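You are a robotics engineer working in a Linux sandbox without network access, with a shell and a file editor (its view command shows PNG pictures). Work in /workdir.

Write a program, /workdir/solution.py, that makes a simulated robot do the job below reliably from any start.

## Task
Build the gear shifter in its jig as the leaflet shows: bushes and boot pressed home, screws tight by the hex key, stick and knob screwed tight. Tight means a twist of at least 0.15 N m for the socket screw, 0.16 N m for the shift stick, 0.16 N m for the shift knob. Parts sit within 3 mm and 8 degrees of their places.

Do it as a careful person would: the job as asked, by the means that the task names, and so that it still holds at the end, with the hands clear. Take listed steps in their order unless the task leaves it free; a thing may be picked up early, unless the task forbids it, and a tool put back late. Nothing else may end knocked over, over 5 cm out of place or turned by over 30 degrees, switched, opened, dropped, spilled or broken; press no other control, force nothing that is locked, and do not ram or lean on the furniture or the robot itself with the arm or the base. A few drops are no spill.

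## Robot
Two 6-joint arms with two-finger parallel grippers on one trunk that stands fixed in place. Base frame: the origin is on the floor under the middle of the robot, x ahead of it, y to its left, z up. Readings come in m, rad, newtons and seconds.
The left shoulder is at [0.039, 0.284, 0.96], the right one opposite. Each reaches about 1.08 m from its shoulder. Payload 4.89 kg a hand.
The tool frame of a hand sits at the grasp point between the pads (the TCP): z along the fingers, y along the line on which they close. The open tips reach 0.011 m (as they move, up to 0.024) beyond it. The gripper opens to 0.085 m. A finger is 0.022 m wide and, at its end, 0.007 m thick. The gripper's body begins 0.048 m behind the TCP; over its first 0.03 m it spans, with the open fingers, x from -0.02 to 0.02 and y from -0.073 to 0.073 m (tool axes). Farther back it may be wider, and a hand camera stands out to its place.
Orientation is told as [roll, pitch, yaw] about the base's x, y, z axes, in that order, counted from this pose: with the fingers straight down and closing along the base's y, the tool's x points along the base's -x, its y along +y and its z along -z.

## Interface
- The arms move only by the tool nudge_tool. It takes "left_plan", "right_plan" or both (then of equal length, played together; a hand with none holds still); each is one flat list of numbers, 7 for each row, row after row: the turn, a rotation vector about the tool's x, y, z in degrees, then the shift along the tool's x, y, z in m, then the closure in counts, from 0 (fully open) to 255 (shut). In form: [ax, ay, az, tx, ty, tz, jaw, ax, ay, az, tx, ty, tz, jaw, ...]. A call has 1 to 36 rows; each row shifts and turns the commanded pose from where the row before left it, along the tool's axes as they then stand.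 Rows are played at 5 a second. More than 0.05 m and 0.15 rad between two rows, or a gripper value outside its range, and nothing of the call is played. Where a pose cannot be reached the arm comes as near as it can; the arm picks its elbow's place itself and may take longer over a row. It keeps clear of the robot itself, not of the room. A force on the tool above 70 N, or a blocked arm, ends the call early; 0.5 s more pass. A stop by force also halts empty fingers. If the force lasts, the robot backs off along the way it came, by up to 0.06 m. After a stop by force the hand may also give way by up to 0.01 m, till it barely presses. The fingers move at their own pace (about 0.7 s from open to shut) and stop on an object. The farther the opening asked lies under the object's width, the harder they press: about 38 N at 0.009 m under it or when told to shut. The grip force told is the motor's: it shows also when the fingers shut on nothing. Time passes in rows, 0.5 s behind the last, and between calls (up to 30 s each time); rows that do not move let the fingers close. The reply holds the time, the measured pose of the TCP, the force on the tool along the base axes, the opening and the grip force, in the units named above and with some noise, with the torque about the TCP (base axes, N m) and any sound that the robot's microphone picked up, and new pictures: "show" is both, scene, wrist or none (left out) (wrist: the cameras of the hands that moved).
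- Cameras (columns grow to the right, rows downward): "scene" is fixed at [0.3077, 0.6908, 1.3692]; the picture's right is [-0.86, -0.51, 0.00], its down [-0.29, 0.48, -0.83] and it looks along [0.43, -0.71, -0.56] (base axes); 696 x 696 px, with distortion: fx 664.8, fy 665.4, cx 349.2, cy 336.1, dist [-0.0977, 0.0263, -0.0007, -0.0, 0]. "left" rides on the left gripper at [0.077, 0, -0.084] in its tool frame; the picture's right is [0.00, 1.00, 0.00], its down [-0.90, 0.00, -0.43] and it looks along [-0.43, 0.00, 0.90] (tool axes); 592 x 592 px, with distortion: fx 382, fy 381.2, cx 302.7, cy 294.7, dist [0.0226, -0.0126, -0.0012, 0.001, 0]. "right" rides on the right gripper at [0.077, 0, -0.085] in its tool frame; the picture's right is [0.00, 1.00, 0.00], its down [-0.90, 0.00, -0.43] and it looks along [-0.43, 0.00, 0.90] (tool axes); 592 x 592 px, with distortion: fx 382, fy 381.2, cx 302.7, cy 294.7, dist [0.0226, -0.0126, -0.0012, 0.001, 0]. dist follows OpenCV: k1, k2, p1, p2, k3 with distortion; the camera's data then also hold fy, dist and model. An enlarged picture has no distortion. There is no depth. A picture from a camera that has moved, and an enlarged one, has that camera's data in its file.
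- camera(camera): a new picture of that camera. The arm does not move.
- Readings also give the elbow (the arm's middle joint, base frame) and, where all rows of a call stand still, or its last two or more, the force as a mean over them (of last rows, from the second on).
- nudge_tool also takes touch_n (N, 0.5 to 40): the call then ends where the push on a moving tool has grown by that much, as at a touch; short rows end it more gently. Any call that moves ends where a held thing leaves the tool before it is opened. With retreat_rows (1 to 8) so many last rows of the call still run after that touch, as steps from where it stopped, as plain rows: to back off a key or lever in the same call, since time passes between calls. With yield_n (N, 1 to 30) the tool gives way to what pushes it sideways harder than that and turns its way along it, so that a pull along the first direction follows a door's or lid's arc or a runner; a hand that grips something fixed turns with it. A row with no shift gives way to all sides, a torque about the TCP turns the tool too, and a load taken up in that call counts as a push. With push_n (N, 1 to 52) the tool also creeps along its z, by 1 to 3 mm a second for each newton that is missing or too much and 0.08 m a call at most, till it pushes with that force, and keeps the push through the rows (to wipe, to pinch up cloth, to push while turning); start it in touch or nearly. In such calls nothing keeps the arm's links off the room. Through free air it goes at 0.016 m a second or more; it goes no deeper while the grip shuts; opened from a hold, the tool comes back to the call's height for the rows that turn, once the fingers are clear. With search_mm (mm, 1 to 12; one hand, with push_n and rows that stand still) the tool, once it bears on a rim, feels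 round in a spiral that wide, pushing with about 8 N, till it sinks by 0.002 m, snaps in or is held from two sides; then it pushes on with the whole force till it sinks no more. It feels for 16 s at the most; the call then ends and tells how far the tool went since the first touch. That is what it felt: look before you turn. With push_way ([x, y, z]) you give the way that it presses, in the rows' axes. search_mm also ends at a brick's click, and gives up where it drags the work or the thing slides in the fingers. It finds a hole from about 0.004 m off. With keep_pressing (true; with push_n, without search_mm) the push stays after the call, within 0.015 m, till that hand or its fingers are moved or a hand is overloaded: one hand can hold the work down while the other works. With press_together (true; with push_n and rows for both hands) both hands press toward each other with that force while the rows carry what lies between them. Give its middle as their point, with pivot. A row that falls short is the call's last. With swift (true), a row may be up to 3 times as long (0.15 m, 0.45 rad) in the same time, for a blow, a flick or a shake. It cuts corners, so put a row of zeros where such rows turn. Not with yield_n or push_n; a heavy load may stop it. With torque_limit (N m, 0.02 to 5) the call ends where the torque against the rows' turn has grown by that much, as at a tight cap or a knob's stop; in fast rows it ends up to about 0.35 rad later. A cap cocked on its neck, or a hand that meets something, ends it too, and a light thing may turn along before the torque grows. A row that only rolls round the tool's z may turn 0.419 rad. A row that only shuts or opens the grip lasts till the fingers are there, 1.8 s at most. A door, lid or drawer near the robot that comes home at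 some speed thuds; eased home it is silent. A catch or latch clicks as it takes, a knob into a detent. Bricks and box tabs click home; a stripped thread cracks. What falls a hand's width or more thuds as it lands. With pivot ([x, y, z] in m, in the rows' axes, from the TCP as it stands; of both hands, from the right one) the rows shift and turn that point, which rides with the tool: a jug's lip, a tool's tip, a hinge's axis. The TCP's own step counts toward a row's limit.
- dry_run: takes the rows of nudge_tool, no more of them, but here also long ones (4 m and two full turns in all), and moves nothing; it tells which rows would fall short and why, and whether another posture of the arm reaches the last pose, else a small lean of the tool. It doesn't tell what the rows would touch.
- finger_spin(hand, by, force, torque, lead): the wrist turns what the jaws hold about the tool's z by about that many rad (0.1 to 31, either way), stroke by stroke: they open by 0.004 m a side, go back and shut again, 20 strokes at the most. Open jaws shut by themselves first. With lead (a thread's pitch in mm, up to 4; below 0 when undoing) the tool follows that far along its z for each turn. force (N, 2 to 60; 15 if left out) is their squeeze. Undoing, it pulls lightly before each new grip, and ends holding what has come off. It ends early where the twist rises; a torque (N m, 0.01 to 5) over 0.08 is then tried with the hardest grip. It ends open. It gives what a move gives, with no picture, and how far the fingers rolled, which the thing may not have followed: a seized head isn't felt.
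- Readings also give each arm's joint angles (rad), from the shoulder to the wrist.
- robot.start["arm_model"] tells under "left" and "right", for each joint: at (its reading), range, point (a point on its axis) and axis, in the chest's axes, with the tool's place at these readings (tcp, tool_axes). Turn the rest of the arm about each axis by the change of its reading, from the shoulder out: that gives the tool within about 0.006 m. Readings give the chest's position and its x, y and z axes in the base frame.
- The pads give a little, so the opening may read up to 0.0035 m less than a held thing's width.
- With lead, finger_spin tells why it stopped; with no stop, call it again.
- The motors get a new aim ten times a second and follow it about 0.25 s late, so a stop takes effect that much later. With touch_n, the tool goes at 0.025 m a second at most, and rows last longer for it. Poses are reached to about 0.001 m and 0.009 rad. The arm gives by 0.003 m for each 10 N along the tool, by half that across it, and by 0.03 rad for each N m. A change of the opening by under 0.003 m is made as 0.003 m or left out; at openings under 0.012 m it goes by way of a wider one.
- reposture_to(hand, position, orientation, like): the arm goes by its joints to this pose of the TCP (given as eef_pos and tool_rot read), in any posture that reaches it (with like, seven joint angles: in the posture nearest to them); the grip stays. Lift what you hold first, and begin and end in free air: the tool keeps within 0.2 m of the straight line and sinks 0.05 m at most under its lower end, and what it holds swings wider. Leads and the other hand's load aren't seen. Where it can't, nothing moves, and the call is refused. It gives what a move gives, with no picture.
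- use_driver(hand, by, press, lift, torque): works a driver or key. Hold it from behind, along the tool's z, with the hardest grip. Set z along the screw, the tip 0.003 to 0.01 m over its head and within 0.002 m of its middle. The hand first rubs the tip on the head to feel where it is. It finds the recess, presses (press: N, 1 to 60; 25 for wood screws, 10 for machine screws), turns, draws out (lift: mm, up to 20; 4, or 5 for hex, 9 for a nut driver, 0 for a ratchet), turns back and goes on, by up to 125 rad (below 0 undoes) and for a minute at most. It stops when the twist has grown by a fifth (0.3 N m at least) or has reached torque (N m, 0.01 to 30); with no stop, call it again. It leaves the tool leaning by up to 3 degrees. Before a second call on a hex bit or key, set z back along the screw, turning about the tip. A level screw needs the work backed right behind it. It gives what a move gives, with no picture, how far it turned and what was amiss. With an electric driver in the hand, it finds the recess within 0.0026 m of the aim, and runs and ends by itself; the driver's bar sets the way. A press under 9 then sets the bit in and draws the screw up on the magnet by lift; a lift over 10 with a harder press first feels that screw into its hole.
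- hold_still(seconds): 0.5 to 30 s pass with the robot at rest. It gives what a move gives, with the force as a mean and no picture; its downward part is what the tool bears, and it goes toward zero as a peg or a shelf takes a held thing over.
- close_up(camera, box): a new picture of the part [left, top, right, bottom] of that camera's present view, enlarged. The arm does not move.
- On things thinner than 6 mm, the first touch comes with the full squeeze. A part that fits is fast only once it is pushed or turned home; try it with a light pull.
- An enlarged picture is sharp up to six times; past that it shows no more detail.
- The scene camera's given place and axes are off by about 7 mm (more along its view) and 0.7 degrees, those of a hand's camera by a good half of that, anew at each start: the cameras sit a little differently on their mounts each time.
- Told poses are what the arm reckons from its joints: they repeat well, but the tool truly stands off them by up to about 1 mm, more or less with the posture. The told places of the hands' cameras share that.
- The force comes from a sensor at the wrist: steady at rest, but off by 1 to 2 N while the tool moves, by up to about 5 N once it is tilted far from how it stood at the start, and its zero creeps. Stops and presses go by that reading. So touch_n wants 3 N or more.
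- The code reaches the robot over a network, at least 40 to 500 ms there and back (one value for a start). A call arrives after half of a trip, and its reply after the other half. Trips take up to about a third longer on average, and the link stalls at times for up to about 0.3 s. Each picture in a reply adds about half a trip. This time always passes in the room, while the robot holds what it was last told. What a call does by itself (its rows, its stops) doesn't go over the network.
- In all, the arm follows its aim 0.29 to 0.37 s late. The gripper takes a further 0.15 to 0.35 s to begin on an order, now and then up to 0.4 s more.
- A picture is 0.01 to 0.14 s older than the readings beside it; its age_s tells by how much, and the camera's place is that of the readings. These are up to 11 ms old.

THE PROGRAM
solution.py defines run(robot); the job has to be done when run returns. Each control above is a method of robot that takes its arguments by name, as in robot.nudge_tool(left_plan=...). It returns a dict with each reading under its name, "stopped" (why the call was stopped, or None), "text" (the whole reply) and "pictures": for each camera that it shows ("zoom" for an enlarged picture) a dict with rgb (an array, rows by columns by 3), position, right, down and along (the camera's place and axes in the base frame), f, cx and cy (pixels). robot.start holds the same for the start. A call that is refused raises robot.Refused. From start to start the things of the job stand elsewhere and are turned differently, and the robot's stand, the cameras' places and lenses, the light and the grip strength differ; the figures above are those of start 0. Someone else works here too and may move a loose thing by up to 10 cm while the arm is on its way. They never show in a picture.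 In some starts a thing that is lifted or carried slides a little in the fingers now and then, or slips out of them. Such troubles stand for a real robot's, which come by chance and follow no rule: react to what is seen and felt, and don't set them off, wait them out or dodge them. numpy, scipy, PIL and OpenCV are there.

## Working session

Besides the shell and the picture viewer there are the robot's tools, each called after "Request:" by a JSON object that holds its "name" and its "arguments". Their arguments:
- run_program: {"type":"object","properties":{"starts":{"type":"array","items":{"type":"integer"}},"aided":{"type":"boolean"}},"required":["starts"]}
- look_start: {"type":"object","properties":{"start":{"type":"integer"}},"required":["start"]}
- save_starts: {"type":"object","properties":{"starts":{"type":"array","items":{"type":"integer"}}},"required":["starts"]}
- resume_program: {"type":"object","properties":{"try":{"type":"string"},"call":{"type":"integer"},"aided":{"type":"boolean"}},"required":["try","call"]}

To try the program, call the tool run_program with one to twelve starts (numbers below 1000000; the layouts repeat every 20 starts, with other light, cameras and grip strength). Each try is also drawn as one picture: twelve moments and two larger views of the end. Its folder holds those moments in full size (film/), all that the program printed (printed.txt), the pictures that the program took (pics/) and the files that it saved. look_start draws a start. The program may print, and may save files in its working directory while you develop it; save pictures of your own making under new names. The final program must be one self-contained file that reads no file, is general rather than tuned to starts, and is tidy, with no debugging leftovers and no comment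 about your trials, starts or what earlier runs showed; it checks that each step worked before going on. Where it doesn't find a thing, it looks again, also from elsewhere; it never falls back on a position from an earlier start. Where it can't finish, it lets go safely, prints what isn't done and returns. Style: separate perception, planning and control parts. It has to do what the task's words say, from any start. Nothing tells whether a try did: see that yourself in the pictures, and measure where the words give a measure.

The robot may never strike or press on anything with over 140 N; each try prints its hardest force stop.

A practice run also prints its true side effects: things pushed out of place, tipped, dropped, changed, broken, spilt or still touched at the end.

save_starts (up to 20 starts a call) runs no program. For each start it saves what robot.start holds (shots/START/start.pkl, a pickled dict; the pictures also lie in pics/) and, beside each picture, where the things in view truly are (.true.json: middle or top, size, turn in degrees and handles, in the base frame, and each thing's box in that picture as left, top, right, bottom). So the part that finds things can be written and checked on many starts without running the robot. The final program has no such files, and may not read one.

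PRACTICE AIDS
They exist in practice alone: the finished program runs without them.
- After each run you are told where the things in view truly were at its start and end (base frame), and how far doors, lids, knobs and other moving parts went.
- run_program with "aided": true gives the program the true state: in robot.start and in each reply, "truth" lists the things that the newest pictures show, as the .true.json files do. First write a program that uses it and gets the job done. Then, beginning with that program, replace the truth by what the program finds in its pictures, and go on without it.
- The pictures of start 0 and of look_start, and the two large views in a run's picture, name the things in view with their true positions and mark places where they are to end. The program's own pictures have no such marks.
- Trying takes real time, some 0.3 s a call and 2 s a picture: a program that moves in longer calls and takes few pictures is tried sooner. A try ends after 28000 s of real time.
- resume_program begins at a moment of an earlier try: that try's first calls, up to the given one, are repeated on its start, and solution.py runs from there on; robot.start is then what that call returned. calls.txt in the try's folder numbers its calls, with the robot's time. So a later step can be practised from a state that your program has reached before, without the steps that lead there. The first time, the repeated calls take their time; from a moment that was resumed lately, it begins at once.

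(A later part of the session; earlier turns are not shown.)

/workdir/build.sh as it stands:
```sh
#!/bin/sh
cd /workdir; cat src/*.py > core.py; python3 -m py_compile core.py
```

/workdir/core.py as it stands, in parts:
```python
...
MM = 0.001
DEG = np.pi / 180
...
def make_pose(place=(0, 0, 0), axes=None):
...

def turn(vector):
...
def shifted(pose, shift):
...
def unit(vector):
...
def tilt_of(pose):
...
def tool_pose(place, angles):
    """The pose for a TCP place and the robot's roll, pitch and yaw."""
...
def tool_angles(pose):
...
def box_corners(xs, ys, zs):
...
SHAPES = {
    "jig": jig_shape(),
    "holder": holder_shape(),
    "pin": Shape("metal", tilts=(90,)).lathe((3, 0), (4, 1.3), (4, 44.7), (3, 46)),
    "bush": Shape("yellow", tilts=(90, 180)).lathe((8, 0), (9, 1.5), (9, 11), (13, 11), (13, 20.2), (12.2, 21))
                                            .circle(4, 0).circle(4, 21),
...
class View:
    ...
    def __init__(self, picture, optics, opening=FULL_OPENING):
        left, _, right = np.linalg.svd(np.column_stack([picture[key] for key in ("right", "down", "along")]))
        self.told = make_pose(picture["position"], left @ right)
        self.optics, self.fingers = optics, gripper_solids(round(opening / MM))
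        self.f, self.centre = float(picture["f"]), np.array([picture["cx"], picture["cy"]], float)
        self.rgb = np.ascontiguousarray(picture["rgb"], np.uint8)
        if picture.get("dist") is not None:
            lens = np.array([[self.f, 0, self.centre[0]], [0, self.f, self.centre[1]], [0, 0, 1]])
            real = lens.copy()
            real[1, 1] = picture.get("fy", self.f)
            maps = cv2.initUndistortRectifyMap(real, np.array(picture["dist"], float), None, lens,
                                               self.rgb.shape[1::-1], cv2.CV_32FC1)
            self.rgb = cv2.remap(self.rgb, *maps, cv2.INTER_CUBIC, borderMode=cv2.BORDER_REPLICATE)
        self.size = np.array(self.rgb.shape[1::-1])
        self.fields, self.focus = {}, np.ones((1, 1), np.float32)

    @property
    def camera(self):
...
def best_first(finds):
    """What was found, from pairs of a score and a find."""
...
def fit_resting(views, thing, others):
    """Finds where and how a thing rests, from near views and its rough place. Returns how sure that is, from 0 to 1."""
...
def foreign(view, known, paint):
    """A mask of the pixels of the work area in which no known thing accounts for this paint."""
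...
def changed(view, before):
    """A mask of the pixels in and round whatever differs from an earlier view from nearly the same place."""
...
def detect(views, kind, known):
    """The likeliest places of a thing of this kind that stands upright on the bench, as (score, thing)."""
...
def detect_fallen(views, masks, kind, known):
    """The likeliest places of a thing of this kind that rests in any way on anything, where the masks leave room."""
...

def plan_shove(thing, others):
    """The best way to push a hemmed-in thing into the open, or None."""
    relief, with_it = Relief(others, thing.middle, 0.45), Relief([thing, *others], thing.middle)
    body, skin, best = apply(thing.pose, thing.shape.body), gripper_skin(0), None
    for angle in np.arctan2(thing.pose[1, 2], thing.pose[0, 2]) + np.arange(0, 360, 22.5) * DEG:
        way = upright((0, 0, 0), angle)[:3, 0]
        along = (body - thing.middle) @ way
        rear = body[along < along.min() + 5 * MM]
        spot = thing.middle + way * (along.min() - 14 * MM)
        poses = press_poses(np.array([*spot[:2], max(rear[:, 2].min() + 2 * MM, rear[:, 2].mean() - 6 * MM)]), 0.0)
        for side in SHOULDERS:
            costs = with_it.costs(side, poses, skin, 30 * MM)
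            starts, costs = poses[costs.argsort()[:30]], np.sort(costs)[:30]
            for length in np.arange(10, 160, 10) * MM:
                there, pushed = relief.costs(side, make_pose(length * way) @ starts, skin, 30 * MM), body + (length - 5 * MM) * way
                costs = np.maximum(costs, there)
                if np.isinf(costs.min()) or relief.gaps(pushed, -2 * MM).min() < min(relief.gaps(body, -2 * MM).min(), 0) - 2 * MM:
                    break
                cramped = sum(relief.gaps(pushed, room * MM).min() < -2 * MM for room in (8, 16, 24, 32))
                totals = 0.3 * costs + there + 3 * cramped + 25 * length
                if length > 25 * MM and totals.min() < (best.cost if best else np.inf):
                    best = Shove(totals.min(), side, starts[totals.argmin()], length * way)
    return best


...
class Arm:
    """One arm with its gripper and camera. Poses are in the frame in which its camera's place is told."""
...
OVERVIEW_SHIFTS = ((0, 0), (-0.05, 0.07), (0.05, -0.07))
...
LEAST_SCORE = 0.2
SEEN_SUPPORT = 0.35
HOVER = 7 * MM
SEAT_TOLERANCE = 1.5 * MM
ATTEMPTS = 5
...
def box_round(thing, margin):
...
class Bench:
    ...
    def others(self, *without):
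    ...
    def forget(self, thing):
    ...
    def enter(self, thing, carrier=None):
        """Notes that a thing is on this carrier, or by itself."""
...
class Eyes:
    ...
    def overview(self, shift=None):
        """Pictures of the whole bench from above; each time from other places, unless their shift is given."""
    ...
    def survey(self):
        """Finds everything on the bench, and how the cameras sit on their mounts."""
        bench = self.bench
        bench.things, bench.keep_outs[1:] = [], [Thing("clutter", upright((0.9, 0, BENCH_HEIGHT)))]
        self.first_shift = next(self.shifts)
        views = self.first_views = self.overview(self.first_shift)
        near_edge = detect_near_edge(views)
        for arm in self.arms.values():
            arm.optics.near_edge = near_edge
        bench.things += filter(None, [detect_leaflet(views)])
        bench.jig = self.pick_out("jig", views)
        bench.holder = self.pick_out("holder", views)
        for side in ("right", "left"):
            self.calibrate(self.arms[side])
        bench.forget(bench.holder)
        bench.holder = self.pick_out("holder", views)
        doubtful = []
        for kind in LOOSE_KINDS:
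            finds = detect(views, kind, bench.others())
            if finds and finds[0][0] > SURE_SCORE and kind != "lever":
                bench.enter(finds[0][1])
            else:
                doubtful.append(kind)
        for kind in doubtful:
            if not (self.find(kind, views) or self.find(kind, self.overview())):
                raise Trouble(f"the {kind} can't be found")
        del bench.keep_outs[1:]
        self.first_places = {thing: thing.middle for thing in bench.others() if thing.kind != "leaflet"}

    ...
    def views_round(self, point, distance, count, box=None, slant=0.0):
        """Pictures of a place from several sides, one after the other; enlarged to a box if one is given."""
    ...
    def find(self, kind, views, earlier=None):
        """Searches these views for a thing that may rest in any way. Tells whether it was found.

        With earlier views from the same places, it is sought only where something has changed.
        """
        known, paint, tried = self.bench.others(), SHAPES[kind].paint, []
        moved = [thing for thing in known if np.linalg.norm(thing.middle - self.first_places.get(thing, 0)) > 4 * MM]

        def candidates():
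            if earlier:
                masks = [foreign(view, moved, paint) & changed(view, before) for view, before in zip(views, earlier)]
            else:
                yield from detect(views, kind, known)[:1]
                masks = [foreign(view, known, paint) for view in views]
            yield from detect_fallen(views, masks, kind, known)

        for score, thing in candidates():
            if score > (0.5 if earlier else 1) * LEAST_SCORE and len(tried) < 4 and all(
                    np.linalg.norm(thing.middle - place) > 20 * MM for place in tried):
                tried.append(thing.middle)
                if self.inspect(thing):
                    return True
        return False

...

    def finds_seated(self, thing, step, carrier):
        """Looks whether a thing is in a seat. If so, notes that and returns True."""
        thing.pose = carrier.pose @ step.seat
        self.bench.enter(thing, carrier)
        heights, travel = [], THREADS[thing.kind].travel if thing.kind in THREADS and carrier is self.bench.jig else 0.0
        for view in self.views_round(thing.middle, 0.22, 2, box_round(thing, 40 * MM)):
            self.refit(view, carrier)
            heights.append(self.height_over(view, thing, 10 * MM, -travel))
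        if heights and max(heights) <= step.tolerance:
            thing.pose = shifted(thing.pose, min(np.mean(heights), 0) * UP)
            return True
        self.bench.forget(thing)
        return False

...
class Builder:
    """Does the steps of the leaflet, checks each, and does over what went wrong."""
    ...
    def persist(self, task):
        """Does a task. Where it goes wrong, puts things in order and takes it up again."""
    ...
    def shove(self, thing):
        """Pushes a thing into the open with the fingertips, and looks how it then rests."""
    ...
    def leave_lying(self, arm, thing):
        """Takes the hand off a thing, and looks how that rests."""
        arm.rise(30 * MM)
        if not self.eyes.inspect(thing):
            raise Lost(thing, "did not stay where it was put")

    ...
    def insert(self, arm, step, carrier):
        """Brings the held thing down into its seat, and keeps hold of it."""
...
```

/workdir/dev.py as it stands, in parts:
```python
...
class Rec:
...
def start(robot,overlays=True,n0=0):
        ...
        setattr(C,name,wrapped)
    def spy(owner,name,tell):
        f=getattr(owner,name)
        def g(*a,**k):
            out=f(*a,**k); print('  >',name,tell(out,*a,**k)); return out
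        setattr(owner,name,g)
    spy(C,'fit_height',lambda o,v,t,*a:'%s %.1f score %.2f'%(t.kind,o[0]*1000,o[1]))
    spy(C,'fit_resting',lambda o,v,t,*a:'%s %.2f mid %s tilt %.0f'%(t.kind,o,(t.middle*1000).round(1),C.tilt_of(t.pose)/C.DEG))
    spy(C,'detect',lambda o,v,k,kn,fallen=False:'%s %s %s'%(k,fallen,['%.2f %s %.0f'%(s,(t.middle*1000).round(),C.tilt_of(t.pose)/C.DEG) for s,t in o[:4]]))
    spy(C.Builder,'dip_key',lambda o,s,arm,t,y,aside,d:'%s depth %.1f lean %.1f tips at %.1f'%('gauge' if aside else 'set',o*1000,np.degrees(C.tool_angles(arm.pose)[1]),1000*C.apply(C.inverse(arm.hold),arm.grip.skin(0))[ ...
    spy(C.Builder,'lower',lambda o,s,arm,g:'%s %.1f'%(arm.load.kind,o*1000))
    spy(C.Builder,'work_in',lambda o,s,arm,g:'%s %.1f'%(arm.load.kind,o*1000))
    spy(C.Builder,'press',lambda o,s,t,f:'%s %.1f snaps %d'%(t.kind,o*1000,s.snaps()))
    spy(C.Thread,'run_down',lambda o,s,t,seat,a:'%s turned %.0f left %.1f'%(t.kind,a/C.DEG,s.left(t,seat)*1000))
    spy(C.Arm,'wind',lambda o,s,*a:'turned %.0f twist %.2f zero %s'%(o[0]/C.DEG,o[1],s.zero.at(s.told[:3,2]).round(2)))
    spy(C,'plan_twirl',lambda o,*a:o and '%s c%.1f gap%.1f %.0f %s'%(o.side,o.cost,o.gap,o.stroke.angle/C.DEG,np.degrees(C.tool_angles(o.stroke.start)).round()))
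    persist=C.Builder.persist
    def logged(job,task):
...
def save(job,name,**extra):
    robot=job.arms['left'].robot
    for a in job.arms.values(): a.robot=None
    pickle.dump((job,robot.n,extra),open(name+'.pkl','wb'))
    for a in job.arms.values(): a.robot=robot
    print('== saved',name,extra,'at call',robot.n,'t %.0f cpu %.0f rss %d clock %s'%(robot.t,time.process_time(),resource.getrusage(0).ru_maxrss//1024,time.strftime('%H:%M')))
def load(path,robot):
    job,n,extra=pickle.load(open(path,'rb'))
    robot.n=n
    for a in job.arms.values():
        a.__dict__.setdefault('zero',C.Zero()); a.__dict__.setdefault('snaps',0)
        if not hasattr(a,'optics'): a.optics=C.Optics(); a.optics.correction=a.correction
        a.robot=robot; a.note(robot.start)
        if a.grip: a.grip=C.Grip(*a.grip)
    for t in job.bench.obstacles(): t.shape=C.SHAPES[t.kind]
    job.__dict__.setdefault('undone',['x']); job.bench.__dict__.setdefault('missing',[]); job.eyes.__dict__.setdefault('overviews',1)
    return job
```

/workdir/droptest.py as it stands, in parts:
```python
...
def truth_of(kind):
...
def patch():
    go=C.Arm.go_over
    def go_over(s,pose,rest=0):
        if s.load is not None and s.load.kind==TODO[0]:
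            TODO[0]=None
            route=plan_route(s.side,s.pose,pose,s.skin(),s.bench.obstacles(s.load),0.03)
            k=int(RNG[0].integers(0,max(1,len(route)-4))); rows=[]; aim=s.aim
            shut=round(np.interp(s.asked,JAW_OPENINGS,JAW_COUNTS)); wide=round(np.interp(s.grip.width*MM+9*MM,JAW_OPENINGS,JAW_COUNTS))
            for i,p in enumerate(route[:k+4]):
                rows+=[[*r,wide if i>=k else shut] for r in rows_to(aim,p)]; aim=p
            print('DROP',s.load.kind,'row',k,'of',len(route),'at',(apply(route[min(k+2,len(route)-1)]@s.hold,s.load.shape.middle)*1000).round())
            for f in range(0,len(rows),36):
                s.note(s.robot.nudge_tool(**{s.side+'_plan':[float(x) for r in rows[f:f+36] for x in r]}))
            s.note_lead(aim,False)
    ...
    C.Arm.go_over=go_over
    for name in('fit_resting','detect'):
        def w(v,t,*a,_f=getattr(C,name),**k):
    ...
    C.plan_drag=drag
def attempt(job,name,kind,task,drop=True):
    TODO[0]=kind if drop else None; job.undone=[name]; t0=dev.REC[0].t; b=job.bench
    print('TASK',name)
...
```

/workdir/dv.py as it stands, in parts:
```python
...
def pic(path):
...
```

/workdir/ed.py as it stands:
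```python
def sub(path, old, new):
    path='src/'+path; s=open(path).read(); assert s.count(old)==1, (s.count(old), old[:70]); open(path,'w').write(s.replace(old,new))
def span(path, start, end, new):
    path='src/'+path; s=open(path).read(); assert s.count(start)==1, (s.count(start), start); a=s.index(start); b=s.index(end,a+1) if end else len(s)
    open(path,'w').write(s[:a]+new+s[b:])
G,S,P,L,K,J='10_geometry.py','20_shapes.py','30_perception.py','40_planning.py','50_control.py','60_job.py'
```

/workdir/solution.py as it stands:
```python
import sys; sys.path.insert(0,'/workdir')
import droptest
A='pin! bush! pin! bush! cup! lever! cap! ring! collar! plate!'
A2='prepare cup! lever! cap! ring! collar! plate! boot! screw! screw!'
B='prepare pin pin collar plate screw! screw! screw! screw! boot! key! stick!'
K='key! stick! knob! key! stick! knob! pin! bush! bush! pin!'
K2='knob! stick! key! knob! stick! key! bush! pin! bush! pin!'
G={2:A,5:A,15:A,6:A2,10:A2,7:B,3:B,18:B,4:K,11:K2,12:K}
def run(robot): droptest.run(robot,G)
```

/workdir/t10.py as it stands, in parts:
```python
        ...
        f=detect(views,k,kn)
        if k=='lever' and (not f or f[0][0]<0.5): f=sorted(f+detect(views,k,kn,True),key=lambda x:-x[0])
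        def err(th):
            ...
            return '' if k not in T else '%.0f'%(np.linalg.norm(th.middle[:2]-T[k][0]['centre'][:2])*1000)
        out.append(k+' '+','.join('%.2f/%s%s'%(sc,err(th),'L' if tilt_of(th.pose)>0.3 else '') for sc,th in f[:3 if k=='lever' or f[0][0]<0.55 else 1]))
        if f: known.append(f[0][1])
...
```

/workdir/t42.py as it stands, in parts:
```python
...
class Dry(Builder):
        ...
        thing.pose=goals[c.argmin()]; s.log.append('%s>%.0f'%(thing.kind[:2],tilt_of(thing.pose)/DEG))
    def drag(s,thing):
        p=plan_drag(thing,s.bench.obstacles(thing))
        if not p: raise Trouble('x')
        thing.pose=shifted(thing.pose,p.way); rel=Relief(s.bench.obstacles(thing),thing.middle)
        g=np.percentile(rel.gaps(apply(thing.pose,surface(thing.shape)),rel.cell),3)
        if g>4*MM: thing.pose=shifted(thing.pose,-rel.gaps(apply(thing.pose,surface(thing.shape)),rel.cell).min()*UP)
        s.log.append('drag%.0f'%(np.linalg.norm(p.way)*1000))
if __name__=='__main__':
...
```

```bash
cd /workdir; python - <<'EOF'
s=open('t10.py').read()
s=s.replace("f=sorted(f+detect(views,k,kn,True),key=lambda x:-x[0])","f=f[:1]+detect_fallen(views,[foreign(v,kn,'metal') for v in views],k,kn)")
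s=s.replace("for sc,th in f[:3 if k=='lever' or f[0][0]<0.55 else 1]))","for sc,th in f[:3 if k=='lever' or f[0][0]<0.55 else 1])) if k=='lever' or not f or f[0][0]<0.55 or int(err(f[0][1]) or 0)>6 else 0")
open('t10.py','w').write(s)
s=open('t42.py').read()
s=s.replace("def drag(s,thing)","def shove(s,thing)").replace("plan_drag","plan_shove").replace("shifted(thing.pose,p.way)","shifted(thing.pose,p.way-10*MM*unit(p.way))").replace("'drag%.0f'%(np.linalg.norm(p.way)*1000)","'shove'")
open('t42.py','w').write(s)
EOF
(python t10.py $(ls runs | grep -E "^02[02]_|014_start13") > /tmp/t10.out 2>&1 &) ; timeout 550 python t42.py 16 pin screw bush key; cat /tmp/t10.out
```

```text
pin  10.8s each {'ok pi>90': 3, 'ok ': 10, 'ok shove': 3}
    
screw  6.5s each {'ok sc>86': 6, 'ok ': 9, 'ok shove sc>86': 1}
    
bush  3.8s each {'ok ': 3, 'ok bu>180 bu>90': 1, 'ok bu>90': 7, 'ok bu>90 bu>0': 1, 'ok bu>0': 4}
    
key  1.2s each {'ok ': 14, 'ok ke>88': 2}
    
```

```bash
cd /workdir; timeout 400 python t42.py 10 cup cap boot:1 boot:2 lever stick knob plate collar; cat /tmp/t10.out
```

```text
cup  3.2s each {'ok cu>90': 5, 'ok ': 3, 'ok cu>35': 2}
    
cap  5.5s each {'ok ca>35': 3, 'ok ca>90': 6, 'ok ': 1}
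    
boot 1 1.2s each {'ok ': 8, 'ok bo>35': 1, 'FAIL ': 1}
    L6 [977.  35.] z740 yaw126 
boot 2 5.7s each {'ok bo>124 bo>35': 1, 'ok bo>124': 9}
    
lever  5.0s each {'ok ': 7, 'FAIL shove shove shove shove': 1, 'ok le>96': 2}
    L10 [1046. -100.] z740 yaw82 wall
stick  5.2s each {'ok st>94': 1, 'ok ': 7, 'ok shove st>94': 1, 'FAIL shove shove shove shove shove': 1}
    L18 [1008. -164.] z774 yaw-72 
knob  4.5s each {'FAIL shove shove shove shove shove shove': 1, 'ok shove': 1, 'ok ': 8}
    L13 [ 999. -309.] z740 yaw67 
014_start13 18s lever 0.21/71,0.35/5L,0.34/4L
020_start21 20s holder 0.52/7,0.51/2,0.03/123 cap 0.79/9 cup 0.74/10 lever 0.37/6,0.37/5,0.25/143L
020_start22 16s collar 0.72/7 cap 0.75/7 boot 0.56/7 lever 0.37/4,0.37/4,0.27/39L
020_start23 23s collar 0.71/8 cap 0.78/7 boot 0.53/7,0.53/8,0.11/195 plate 0.60/7 lever 0.30/6,0.23/221,0.19/7L
020_start24 18s lever 0.32/6,0.34/329L,0.30/5
020_start26 15s holder 0.67/7 plate 0.72/7 lever 0.43/6,0.30/15,0.23/225L
020_start30 16s collar 0.77/7 lever 0.30/6,0.28/5,0.28/5
020_start32 17s holder 0.50/6,0.08/145 collar 0.73/8 cup 0.68/7 boot 0.44/8,0.14/216,0.10/223 plate 0.68/8 lever 0.35/7,0.36/5,0.26/228L
020_start33 13s collar 0.74/10 cap 0.76/9 cup 0.73/8 boot 0.60/8 plate 0.71/8 lever 0.19/71,0.30/6L,0.27/175L
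020_start34 16s lever 0.37/3,0.38/1,0.37/4
020_start35 15s collar 0.69/7 boot 0.57/7 lever 0.15/34,0.41/2L,0.30/254L
020_start38 16s collar 0.62/9 cap 0.73/9 cup 0.69/10 boot 0.49/9,0.46/5,0.15/118 plate 0.63/8 lever 0.36/7,0.35/6,0.28/11
022_start10 15s collar 0.77/10 cap 0.80/9 lever 0.34/9,0.36/8,0.26/9
022_start11 14s lever 0.40/2,0.40/2,0.39/1
022_start12 16s holder 0.65/7 collar 0.75/8 cup 0.66/11 boot 0.46/5,0.21/217,0.20/218 lever 0.30/6,0.29/458L,0.20/440L
022_start15 15s boot 0.54/4,0.54/3,0.19/177 lever 0.24/30,0.44/5L,0.43/4L
022_start18 14s lever 0.38/6,0.36/10,0.36/5
022_start2 14s lever 0.40/5,0.39/4,0.27/160L
022_start3 15s collar 0.76/8 cap 0.80/8 boot 0.53/8,0.52/8,0.09/202 plate 0.65/9 lever 0.32/9,0.28/385,0.27/112L
022_start4 13s boot 0.54/1,0.53/5,0.15/102 lever 0.32/5,0.23/8,0.22/147L
022_start5 16s cap 0.77/9 lever 0.36/5,0.35/5,0.34/6
022_start6 13s holder 0.64/8 lever 0.42/5,0.28/11,0.28/133L
022_start7 13s lever 0.30/5,0.29/6,0.29/3
291
```

```bash
cd /workdir; cat > e4.py <<'EOF'
from ed import *
sub(P,'''        self.fields, self.focus = {}, np.ones((1, 1), np.float32)

''','''        self.focus = np.ones((1, 1), np.float32)

    @functools.cached_property
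    def fields(self):
        """What has been worked out from the picture so far."""
        return {}

''')
sub(J,'''        views = self.first_views = self.overview(self.first_shift)
''','''        views = self.overview(self.first_shift)
        self.first_views = [copy.copy(view) for view in views]
''')
span(J,'''        known, paint, tried = self.bench.others()''','''    def finds_seated''','''        known, paint = self.bench.others(), SHAPES[kind].paint
        if earlier:
            moved = [thing for thing in known if np.linalg.norm(thing.middle - self.first_places.get(thing, 0)) > 4 * MM]
            masks = [foreign(view, moved, paint) & changed(view, before) for view, before in zip(views, earlier)]
            finds = [find for find in detect_fallen(views, masks, kind, known) if find[0] > LEAST_SCORE / 2]
        else:
            finds = detect(views, kind, known)[:1] + detect_fallen(views, [foreign(view, known, paint) for view in views], kind, known)
            finds = [find for find in finds if find[0] > LEAST_SCORE]
        tried, fits = [], [(SEEN_SUPPORT, None)]
        for thing in best_first(finds):
            if len(tried) < 4 and fits[-1][0] < SURE_SUPPORT and all(np.linalg.norm(thing.middle - place) > 20 * MM for place in tried):
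                tried.append(thing.middle)
                fits.append((self.inspect(thing), thing))
                self.bench.forget(thing)
        best = best_first(fits)[0]
        if best:
            self.bench.enter(best)
        return best is not None

    def inspect(self, thing):
        """Looks from several sides how a thing rests, and notes that. Returns how sure it is that it is there."""
        self.bench.enter(thing)
        slant = 45 * DEG if thing.kind == "lever" and tilt_of(thing.pose) < 20 * DEG else 0.0
        reach = np.linalg.norm(thing.shape.corners - thing.shape.middle, axis=1).max() + 15 * MM
        box = thing.middle + box_corners((-reach, reach), (-reach, reach), (0,))
        views = list(self.views_round(thing.middle, 0.22, 3, np.vstack([box, box_round(thing, 0)]), slant))
        return fit_resting(views, thing, self.bench.others()) if views else 0.0

''')
sub(J,'''        if not self.eyes.inspect(thing):
''','''        if self.eyes.inspect(thing) < SEEN_SUPPORT:
''')
sub(J,'''SEEN_SUPPORT = 0.35
''','''SEEN_SUPPORT = 0.35
SURE_SUPPORT = 0.5
''')
s=open('dev.py').read()
a=s.index("    spy(C,'detect'"); b=s.index("    spy(C.Builder,'dip_key'")
s=s[:a]+'''    tell=lambda o:['%.2f %s %.0f'%(s,(t.middle*1000).round(),C.tilt_of(t.pose)/C.DEG) for s,t in o[:4]]
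    spy(C,'detect',lambda o,v,k,kn:'%s False %s'%(k,tell(o)))
    f=C.detect_fallen
    def fallen(v,m,k,kn,_f=f):
        o=_f(v,m,k,kn); print('  > detect %s True %s'%(k,tell(o))); return o
    C.detect_fallen=fallen
    spy(C,'plan_shove',lambda o,t,*a:o and '%s %s %s from %s'%(t.kind,o.side,(o.way*1000).round(),(o.start[:3,3]*1000).round()))
'''+s[b:]
s=s.replace("""    pickle.dump((job,robot.n,extra),open(name+'.pkl','wb'))
""","""    shifts,job.eyes.shifts=job.eyes.shifts,None; first=job.eyes.first_views
    if len(job.undone)!=25 and os.path.exists('s00.pkl'): job.eyes.first_views=[]
    pickle.dump((job,robot.n,extra),open(name+'.pkl','wb'))
    job.eyes.shifts=shifts; job.eyes.first_views=first
""")
s=s.replace("""    job.__dict__.setdefault('undone',['x'])""","""    job.eyes.shifts=C.itertools.cycle(C.OVERVIEW_SHIFTS[1:]+C.OVERVIEW_SHIFTS[:1])
    if not job.eyes.first_views:
        job.eyes.first_views=pickle.load(open(os.path.dirname(path)+'/s00.pkl','rb'))[0].eyes.first_views
        for v,(side,*_) in zip(job.eyes.first_views,C.SURVEY_PLACES): v.optics=job.arms[side].optics
    job.__dict__.setdefault('undone',['x'])""")
open('dev.py','w').write(s)
s=open('droptest.py').read()
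a=s.index("    for name in('fit_resting','detect'):"); b=s.index("def attempt")
s=s[:a]+'''    for name,i in(('fit_resting',1),('detect',1),('detect_fallen',2)):
        def w(*a,_f=getattr(C,name),_i=i):
            o=_f(*a); t=a[_i]; truth_of(t if isinstance(t,str) else t.kind); return o
        setattr(C,name,w)
'''+s[b:]
open('droptest.py','w').write(s)
EOF
python e4.py; ./build.sh; free -m; python -m pyflakes core.py 2>&1 | head; python --version; head -5 runs/022_start2/calls.txt; cat lg.sh; grep "== saved" runs/020_start33/log.txt | cut -c1-140
```

```text
               total        used        free      shared  buff/cache   available
Mem:            3984         353        3407          13         465        3631
Swap:              0           0           0
python3.13: No module named pyflakes
Python 3.13.15
1 3.0 s nudge_tool
2 6.4 s nudge_tool
3 6.5 s camera
4 9.1 s nudge_tool
5 9.2 s camera
#!/bin/sh
# lg.sh run [from-pattern] : compact log
awk -v p="$2" 'p==""||$0~p{f=1} f' runs/$1/log.txt | sed -e 's/joints allow a turn about the tool.s z of: \[[^]]*\]//' -e 's/the force on the tool changed by as much as was asked.*/TOUCH/' -e 's/ (right hand)//;s/ (left hand)//' -e 's/  */ /g' -e 's/\[ /[/g' -e "s/'push_way': \[[^]]*\]/way/" | cut -c1-${W:-230}
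== saved s01 {'what': 'finding the parts'} at call 38 t 122 cpu 27 rss 298 clock 10:40
== saved s02 {'what': 'laying out the parts'} at call 56 t 185 cpu 43 rss 298 clock 10:42
== saved s03 {'what': 'fitting the pin'} at call 70 t 230 cpu 46 rss 298 clock 10:42
== saved s04 {'what': 'fitting the pin'} at call 83 t 259 cpu 48 rss 298 clock 10:43
== saved s05 {'what': 'fitting the bush'} at call 102 t 305 cpu 50 rss 298 clock 10:44
== saved s06 {'what': 'fitting the bush'} at call 121 t 350 cpu 52 rss 298 clock 10:45
== saved s07 {'what': 'fitting the cup'} at call 135 t 387 cpu 54 rss 298 clock 10:46
== saved s08 {'what': 'fitting the lever'} at call 155 t 457 cpu 59 rss 298 clock 10:48
== saved s09 {'what': 'fitting the cap'} at call 168 t 492 cpu 61 rss 298 clock 10:50
== saved s10 {'what': 'fitting the ring'} at call 182 t 530 cpu 63 rss 298 clock 10:50
== saved s11 {'what': 'fitting the collar'} at call 215 t 628 cpu 69 rss 298 clock 10:53
== saved s12 {'what': 'fitting the plate'} at call 228 t 661 cpu 72 rss 298 clock 10:53
== saved s13 {'what': 'fitting the screw'} at call 242 t 701 cpu 74 rss 298 clock 10:54
== saved s14 {'what': 'fitting the screw'} at call 255 t 734 cpu 76 rss 298 clock 10:55
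== saved s15 {'what': 'fitting the screw'} at call 268 t 769 cpu 78 rss 298 clock 10:56
== saved s16 {'what': 'fitting the screw'} at call 281 t 801 cpu 80 rss 298 clock 10:56
== saved s17 {'what': 'tightening the screws'} at call 743 t 1980 cpu 95 rss 298 clock 11:41
== saved s18 {'what': 'fitting the boot'} at call 832 t 2265 cpu 104 rss 298 clock 11:53
== saved s19 {'what': 'fitting the stick'} at call 890 t 2455 cpu 108 rss 298 clock 12:00
== saved s20 {'what': 'fitting the knob'} at call 987 t 2782 cpu 112 rss 298 clock 12:11
```

```bash
cd /workdir; python - <<'EOF'
s=open('dev.py').read()
s=s.replace("""    if len(job.undone)!=25 and os.path.exists('s00.pkl'): job.eyes.first_views=[]
""","""    if not os.path.exists('first.pkl'): pickle.dump(first,open('first.pkl','wb'))
    job.eyes.first_views=[]
""").replace("pickle.load(open(os.path.dirname(path)+'/s00.pkl','rb'))[0].eyes.first_views","pickle.load(open(os.path.dirname(path)+'/first.pkl','rb'))")
open('dev.py','w').write(s)
EOF
cp solution.py sol_drop.py
cat > sol_dev.py <<'EOF'
import sys; sys.path.insert(0,'/workdir')
import dev, core as C
def run(robot): C.run(dev.start(robot))
EOF
cp sol_dev.py solution.py
cat > smoke.py <<'EOF'
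"""undefined-name check, and the survey on recorded pictures"""
import ast,builtins,sys,symtable
src=open('core.py').read(); import core
def walk(t):
    for s in t.get_symbols():
        if s.is_global() and s.is_referenced() and not hasattr(core,s.get_name()) and not hasattr(builtins,s.get_name()): print('undefined',s.get_name(),t.get_name())
    for c in t.get_children(): walk(c)
walk(symtable.symtable(src,'core','exec'))
tree=ast.parse(src); import re,collections
words=collections.Counter(re.findall(r'\w+',src))
for n in ast.walk(tree):
    if isinstance(n,(ast.FunctionDef,ast.ClassDef)) and words[n.name]<2 and not n.name.startswith('__'): print('unused',n.name)
for n in tree.body:
    if isinstance(n,ast.Assign) and isinstance(n.targets[0],ast.Name) and words[n.targets[0].id]<2: print('unused',n.targets[0].id)
attrs={n.attr for n in ast.walk(tree) if isinstance(n,ast.Attribute) and isinstance(n.value,(ast.Name,ast.Attribute)) and ast.unparse(n.value).split('.')[-1] in('self','arm','bench','eyes','view','thing','shape','grip','plan','step','thread','key','screw','optics')}
defined={n.name for n in ast.walk(tree) if isinstance(n,ast.FunctionDef)}|{n.attr for n in ast.walk(tree) if isinstance(n,ast.Attribute) and isinstance(n.ctx,ast.Store)}|{n.target.id for n in ast.walk(tree) if isinstance(n,ast.AnnAssign)}
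print('unknown attrs',attrs-defined)
print('long lines',[(i+1,len(l)) for i,l in enumerate(src.split('\n')) if len(l)>130])
EOF
python smoke.py
cat > d2.py <<'EOF'
# dry survey on recorded pictures: calls are answered from run 022
import sys,os,glob,re,numpy as np,pickle
from dv import pic
import dev, core as C
run='/workdir/runs/022_start15'; os.makedirs('/tmp/dry',exist_ok=True); os.chdir('/tmp/dry')
fs=[f for f in sorted(glob.glob(run+'/pics/*.png'),key=lambda f:int(os.path.basename(f).split('_')[0])) if not os.path.basename(f).startswith('000')]
st=pickle.load(open('/workdir/shots/15/start.pkl','rb')); st['pictures']={k:pic(run+'/pics/000_'+k) for k in('left','right')}
class R:
    start=st; k=0; state={k:v for k,v in st.items() if k!='pictures'}
    class Refused(Exception): pass
    def nudge_tool(s,**kw):
        side='left' if 'left_plan' in kw else 'right'; P=C.tool_pose(s.state[side+'_eef_pos'],s.state[side+'_tool_rot'])
        for r in np.reshape(kw[side+'_plan'],(-1,7)): P=P@C.make_pose(r[3:6],C.turn(r[:3]*C.DEG))
        s.state[side+'_eef_pos']=P[:3,3]; s.state[side+'_tool_rot']=C.tool_angles(P); return dict(s.state)
    def camera(s,camera,box=None):
        if s.k==14: s.k+=3
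        s.k+=1; p=pic(fs[s.k-1]); return dict(s.state,pictures={camera:p,'zoom':p})
    close_up=camera
r=dev.start(R()); job=C.Builder(r); C.Arm.go_over=lambda *a:None; job.undone=['x']; job.persist(job.eyes.survey)
EOF
python d2.py; grep -E "detect|resting|saved" /tmp/dry/log.txt | cut -c1-150; ls -la /tmp/dry/*.pkl
```

```text
undefined self top
unknown attrs {'_replace', 'SPACING'}
long lines [(241, 135), (930, 131), (958, 133), (1620, 131), (1622, 131), (2173, 135), (2177, 136), (2267, 134), (2672, 140)]
  > detect jig False ['0.67 [829.   7. 761.] 0', '0.01 [ 770. -188.  761.] 0']
  > detect holder False ['0.65 [ 784. -276.  757.] 0', '0.56 [ 786. -274.  757.] 0']
  > detect holder False ['0.65 [ 785. -271.  757.] 0']
  > detect collar False ['0.77 [661. -58. 756.] 0']
  > detect cap False ['0.77 [931. 155. 747.] 0']
  > detect cup False ['0.69 [862. 330. 747.] 0']
  > detect boot False ['0.55 [834. 199. 752.] 0', '0.54 [833. 199. 752.] 0', '0.18 [689. 101. 752.] 0', '0.18 [687. 105. 752.] 0']
  > detect plate False ['0.75 [687. 111. 747.] 0']
  > detect lever False ['0.23 [683. -14. 790.] 0', '0.20 [683.  19. 790.] 0', '0.14 [ 876. -238.  790.] 0', '0.11 [ 840. -148.  790.] 0']
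  > detect lever False ['0.23 [683. -14. 790.] 0', '0.20 [683.  19. 790.] 0', '0.14 [ 876. -238.  790.] 0', '0.11 [ 840. -148.  790.] 0']
  > detect lever True ['0.45 [663.   5. 751.] 96', '0.43 [665.   6. 756.] 103', '0.25 [ 857. -155.  757.] 96', '0.25 [ 884. -248.  761.] 110']
  > fit_resting lever 0.63 mid [662.9   6.4 751.9] tilt 98
== saved s24 {'what': 'x'} at call 17 t 0 cpu 28 rss 299 clock 17:59
-rw-r--r-- 1 agent agent 4214222 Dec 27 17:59 /tmp/dry/first.pkl
-rw-r--r-- 1 agent agent  397020 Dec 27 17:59 /tmp/dry/s24.pkl
```

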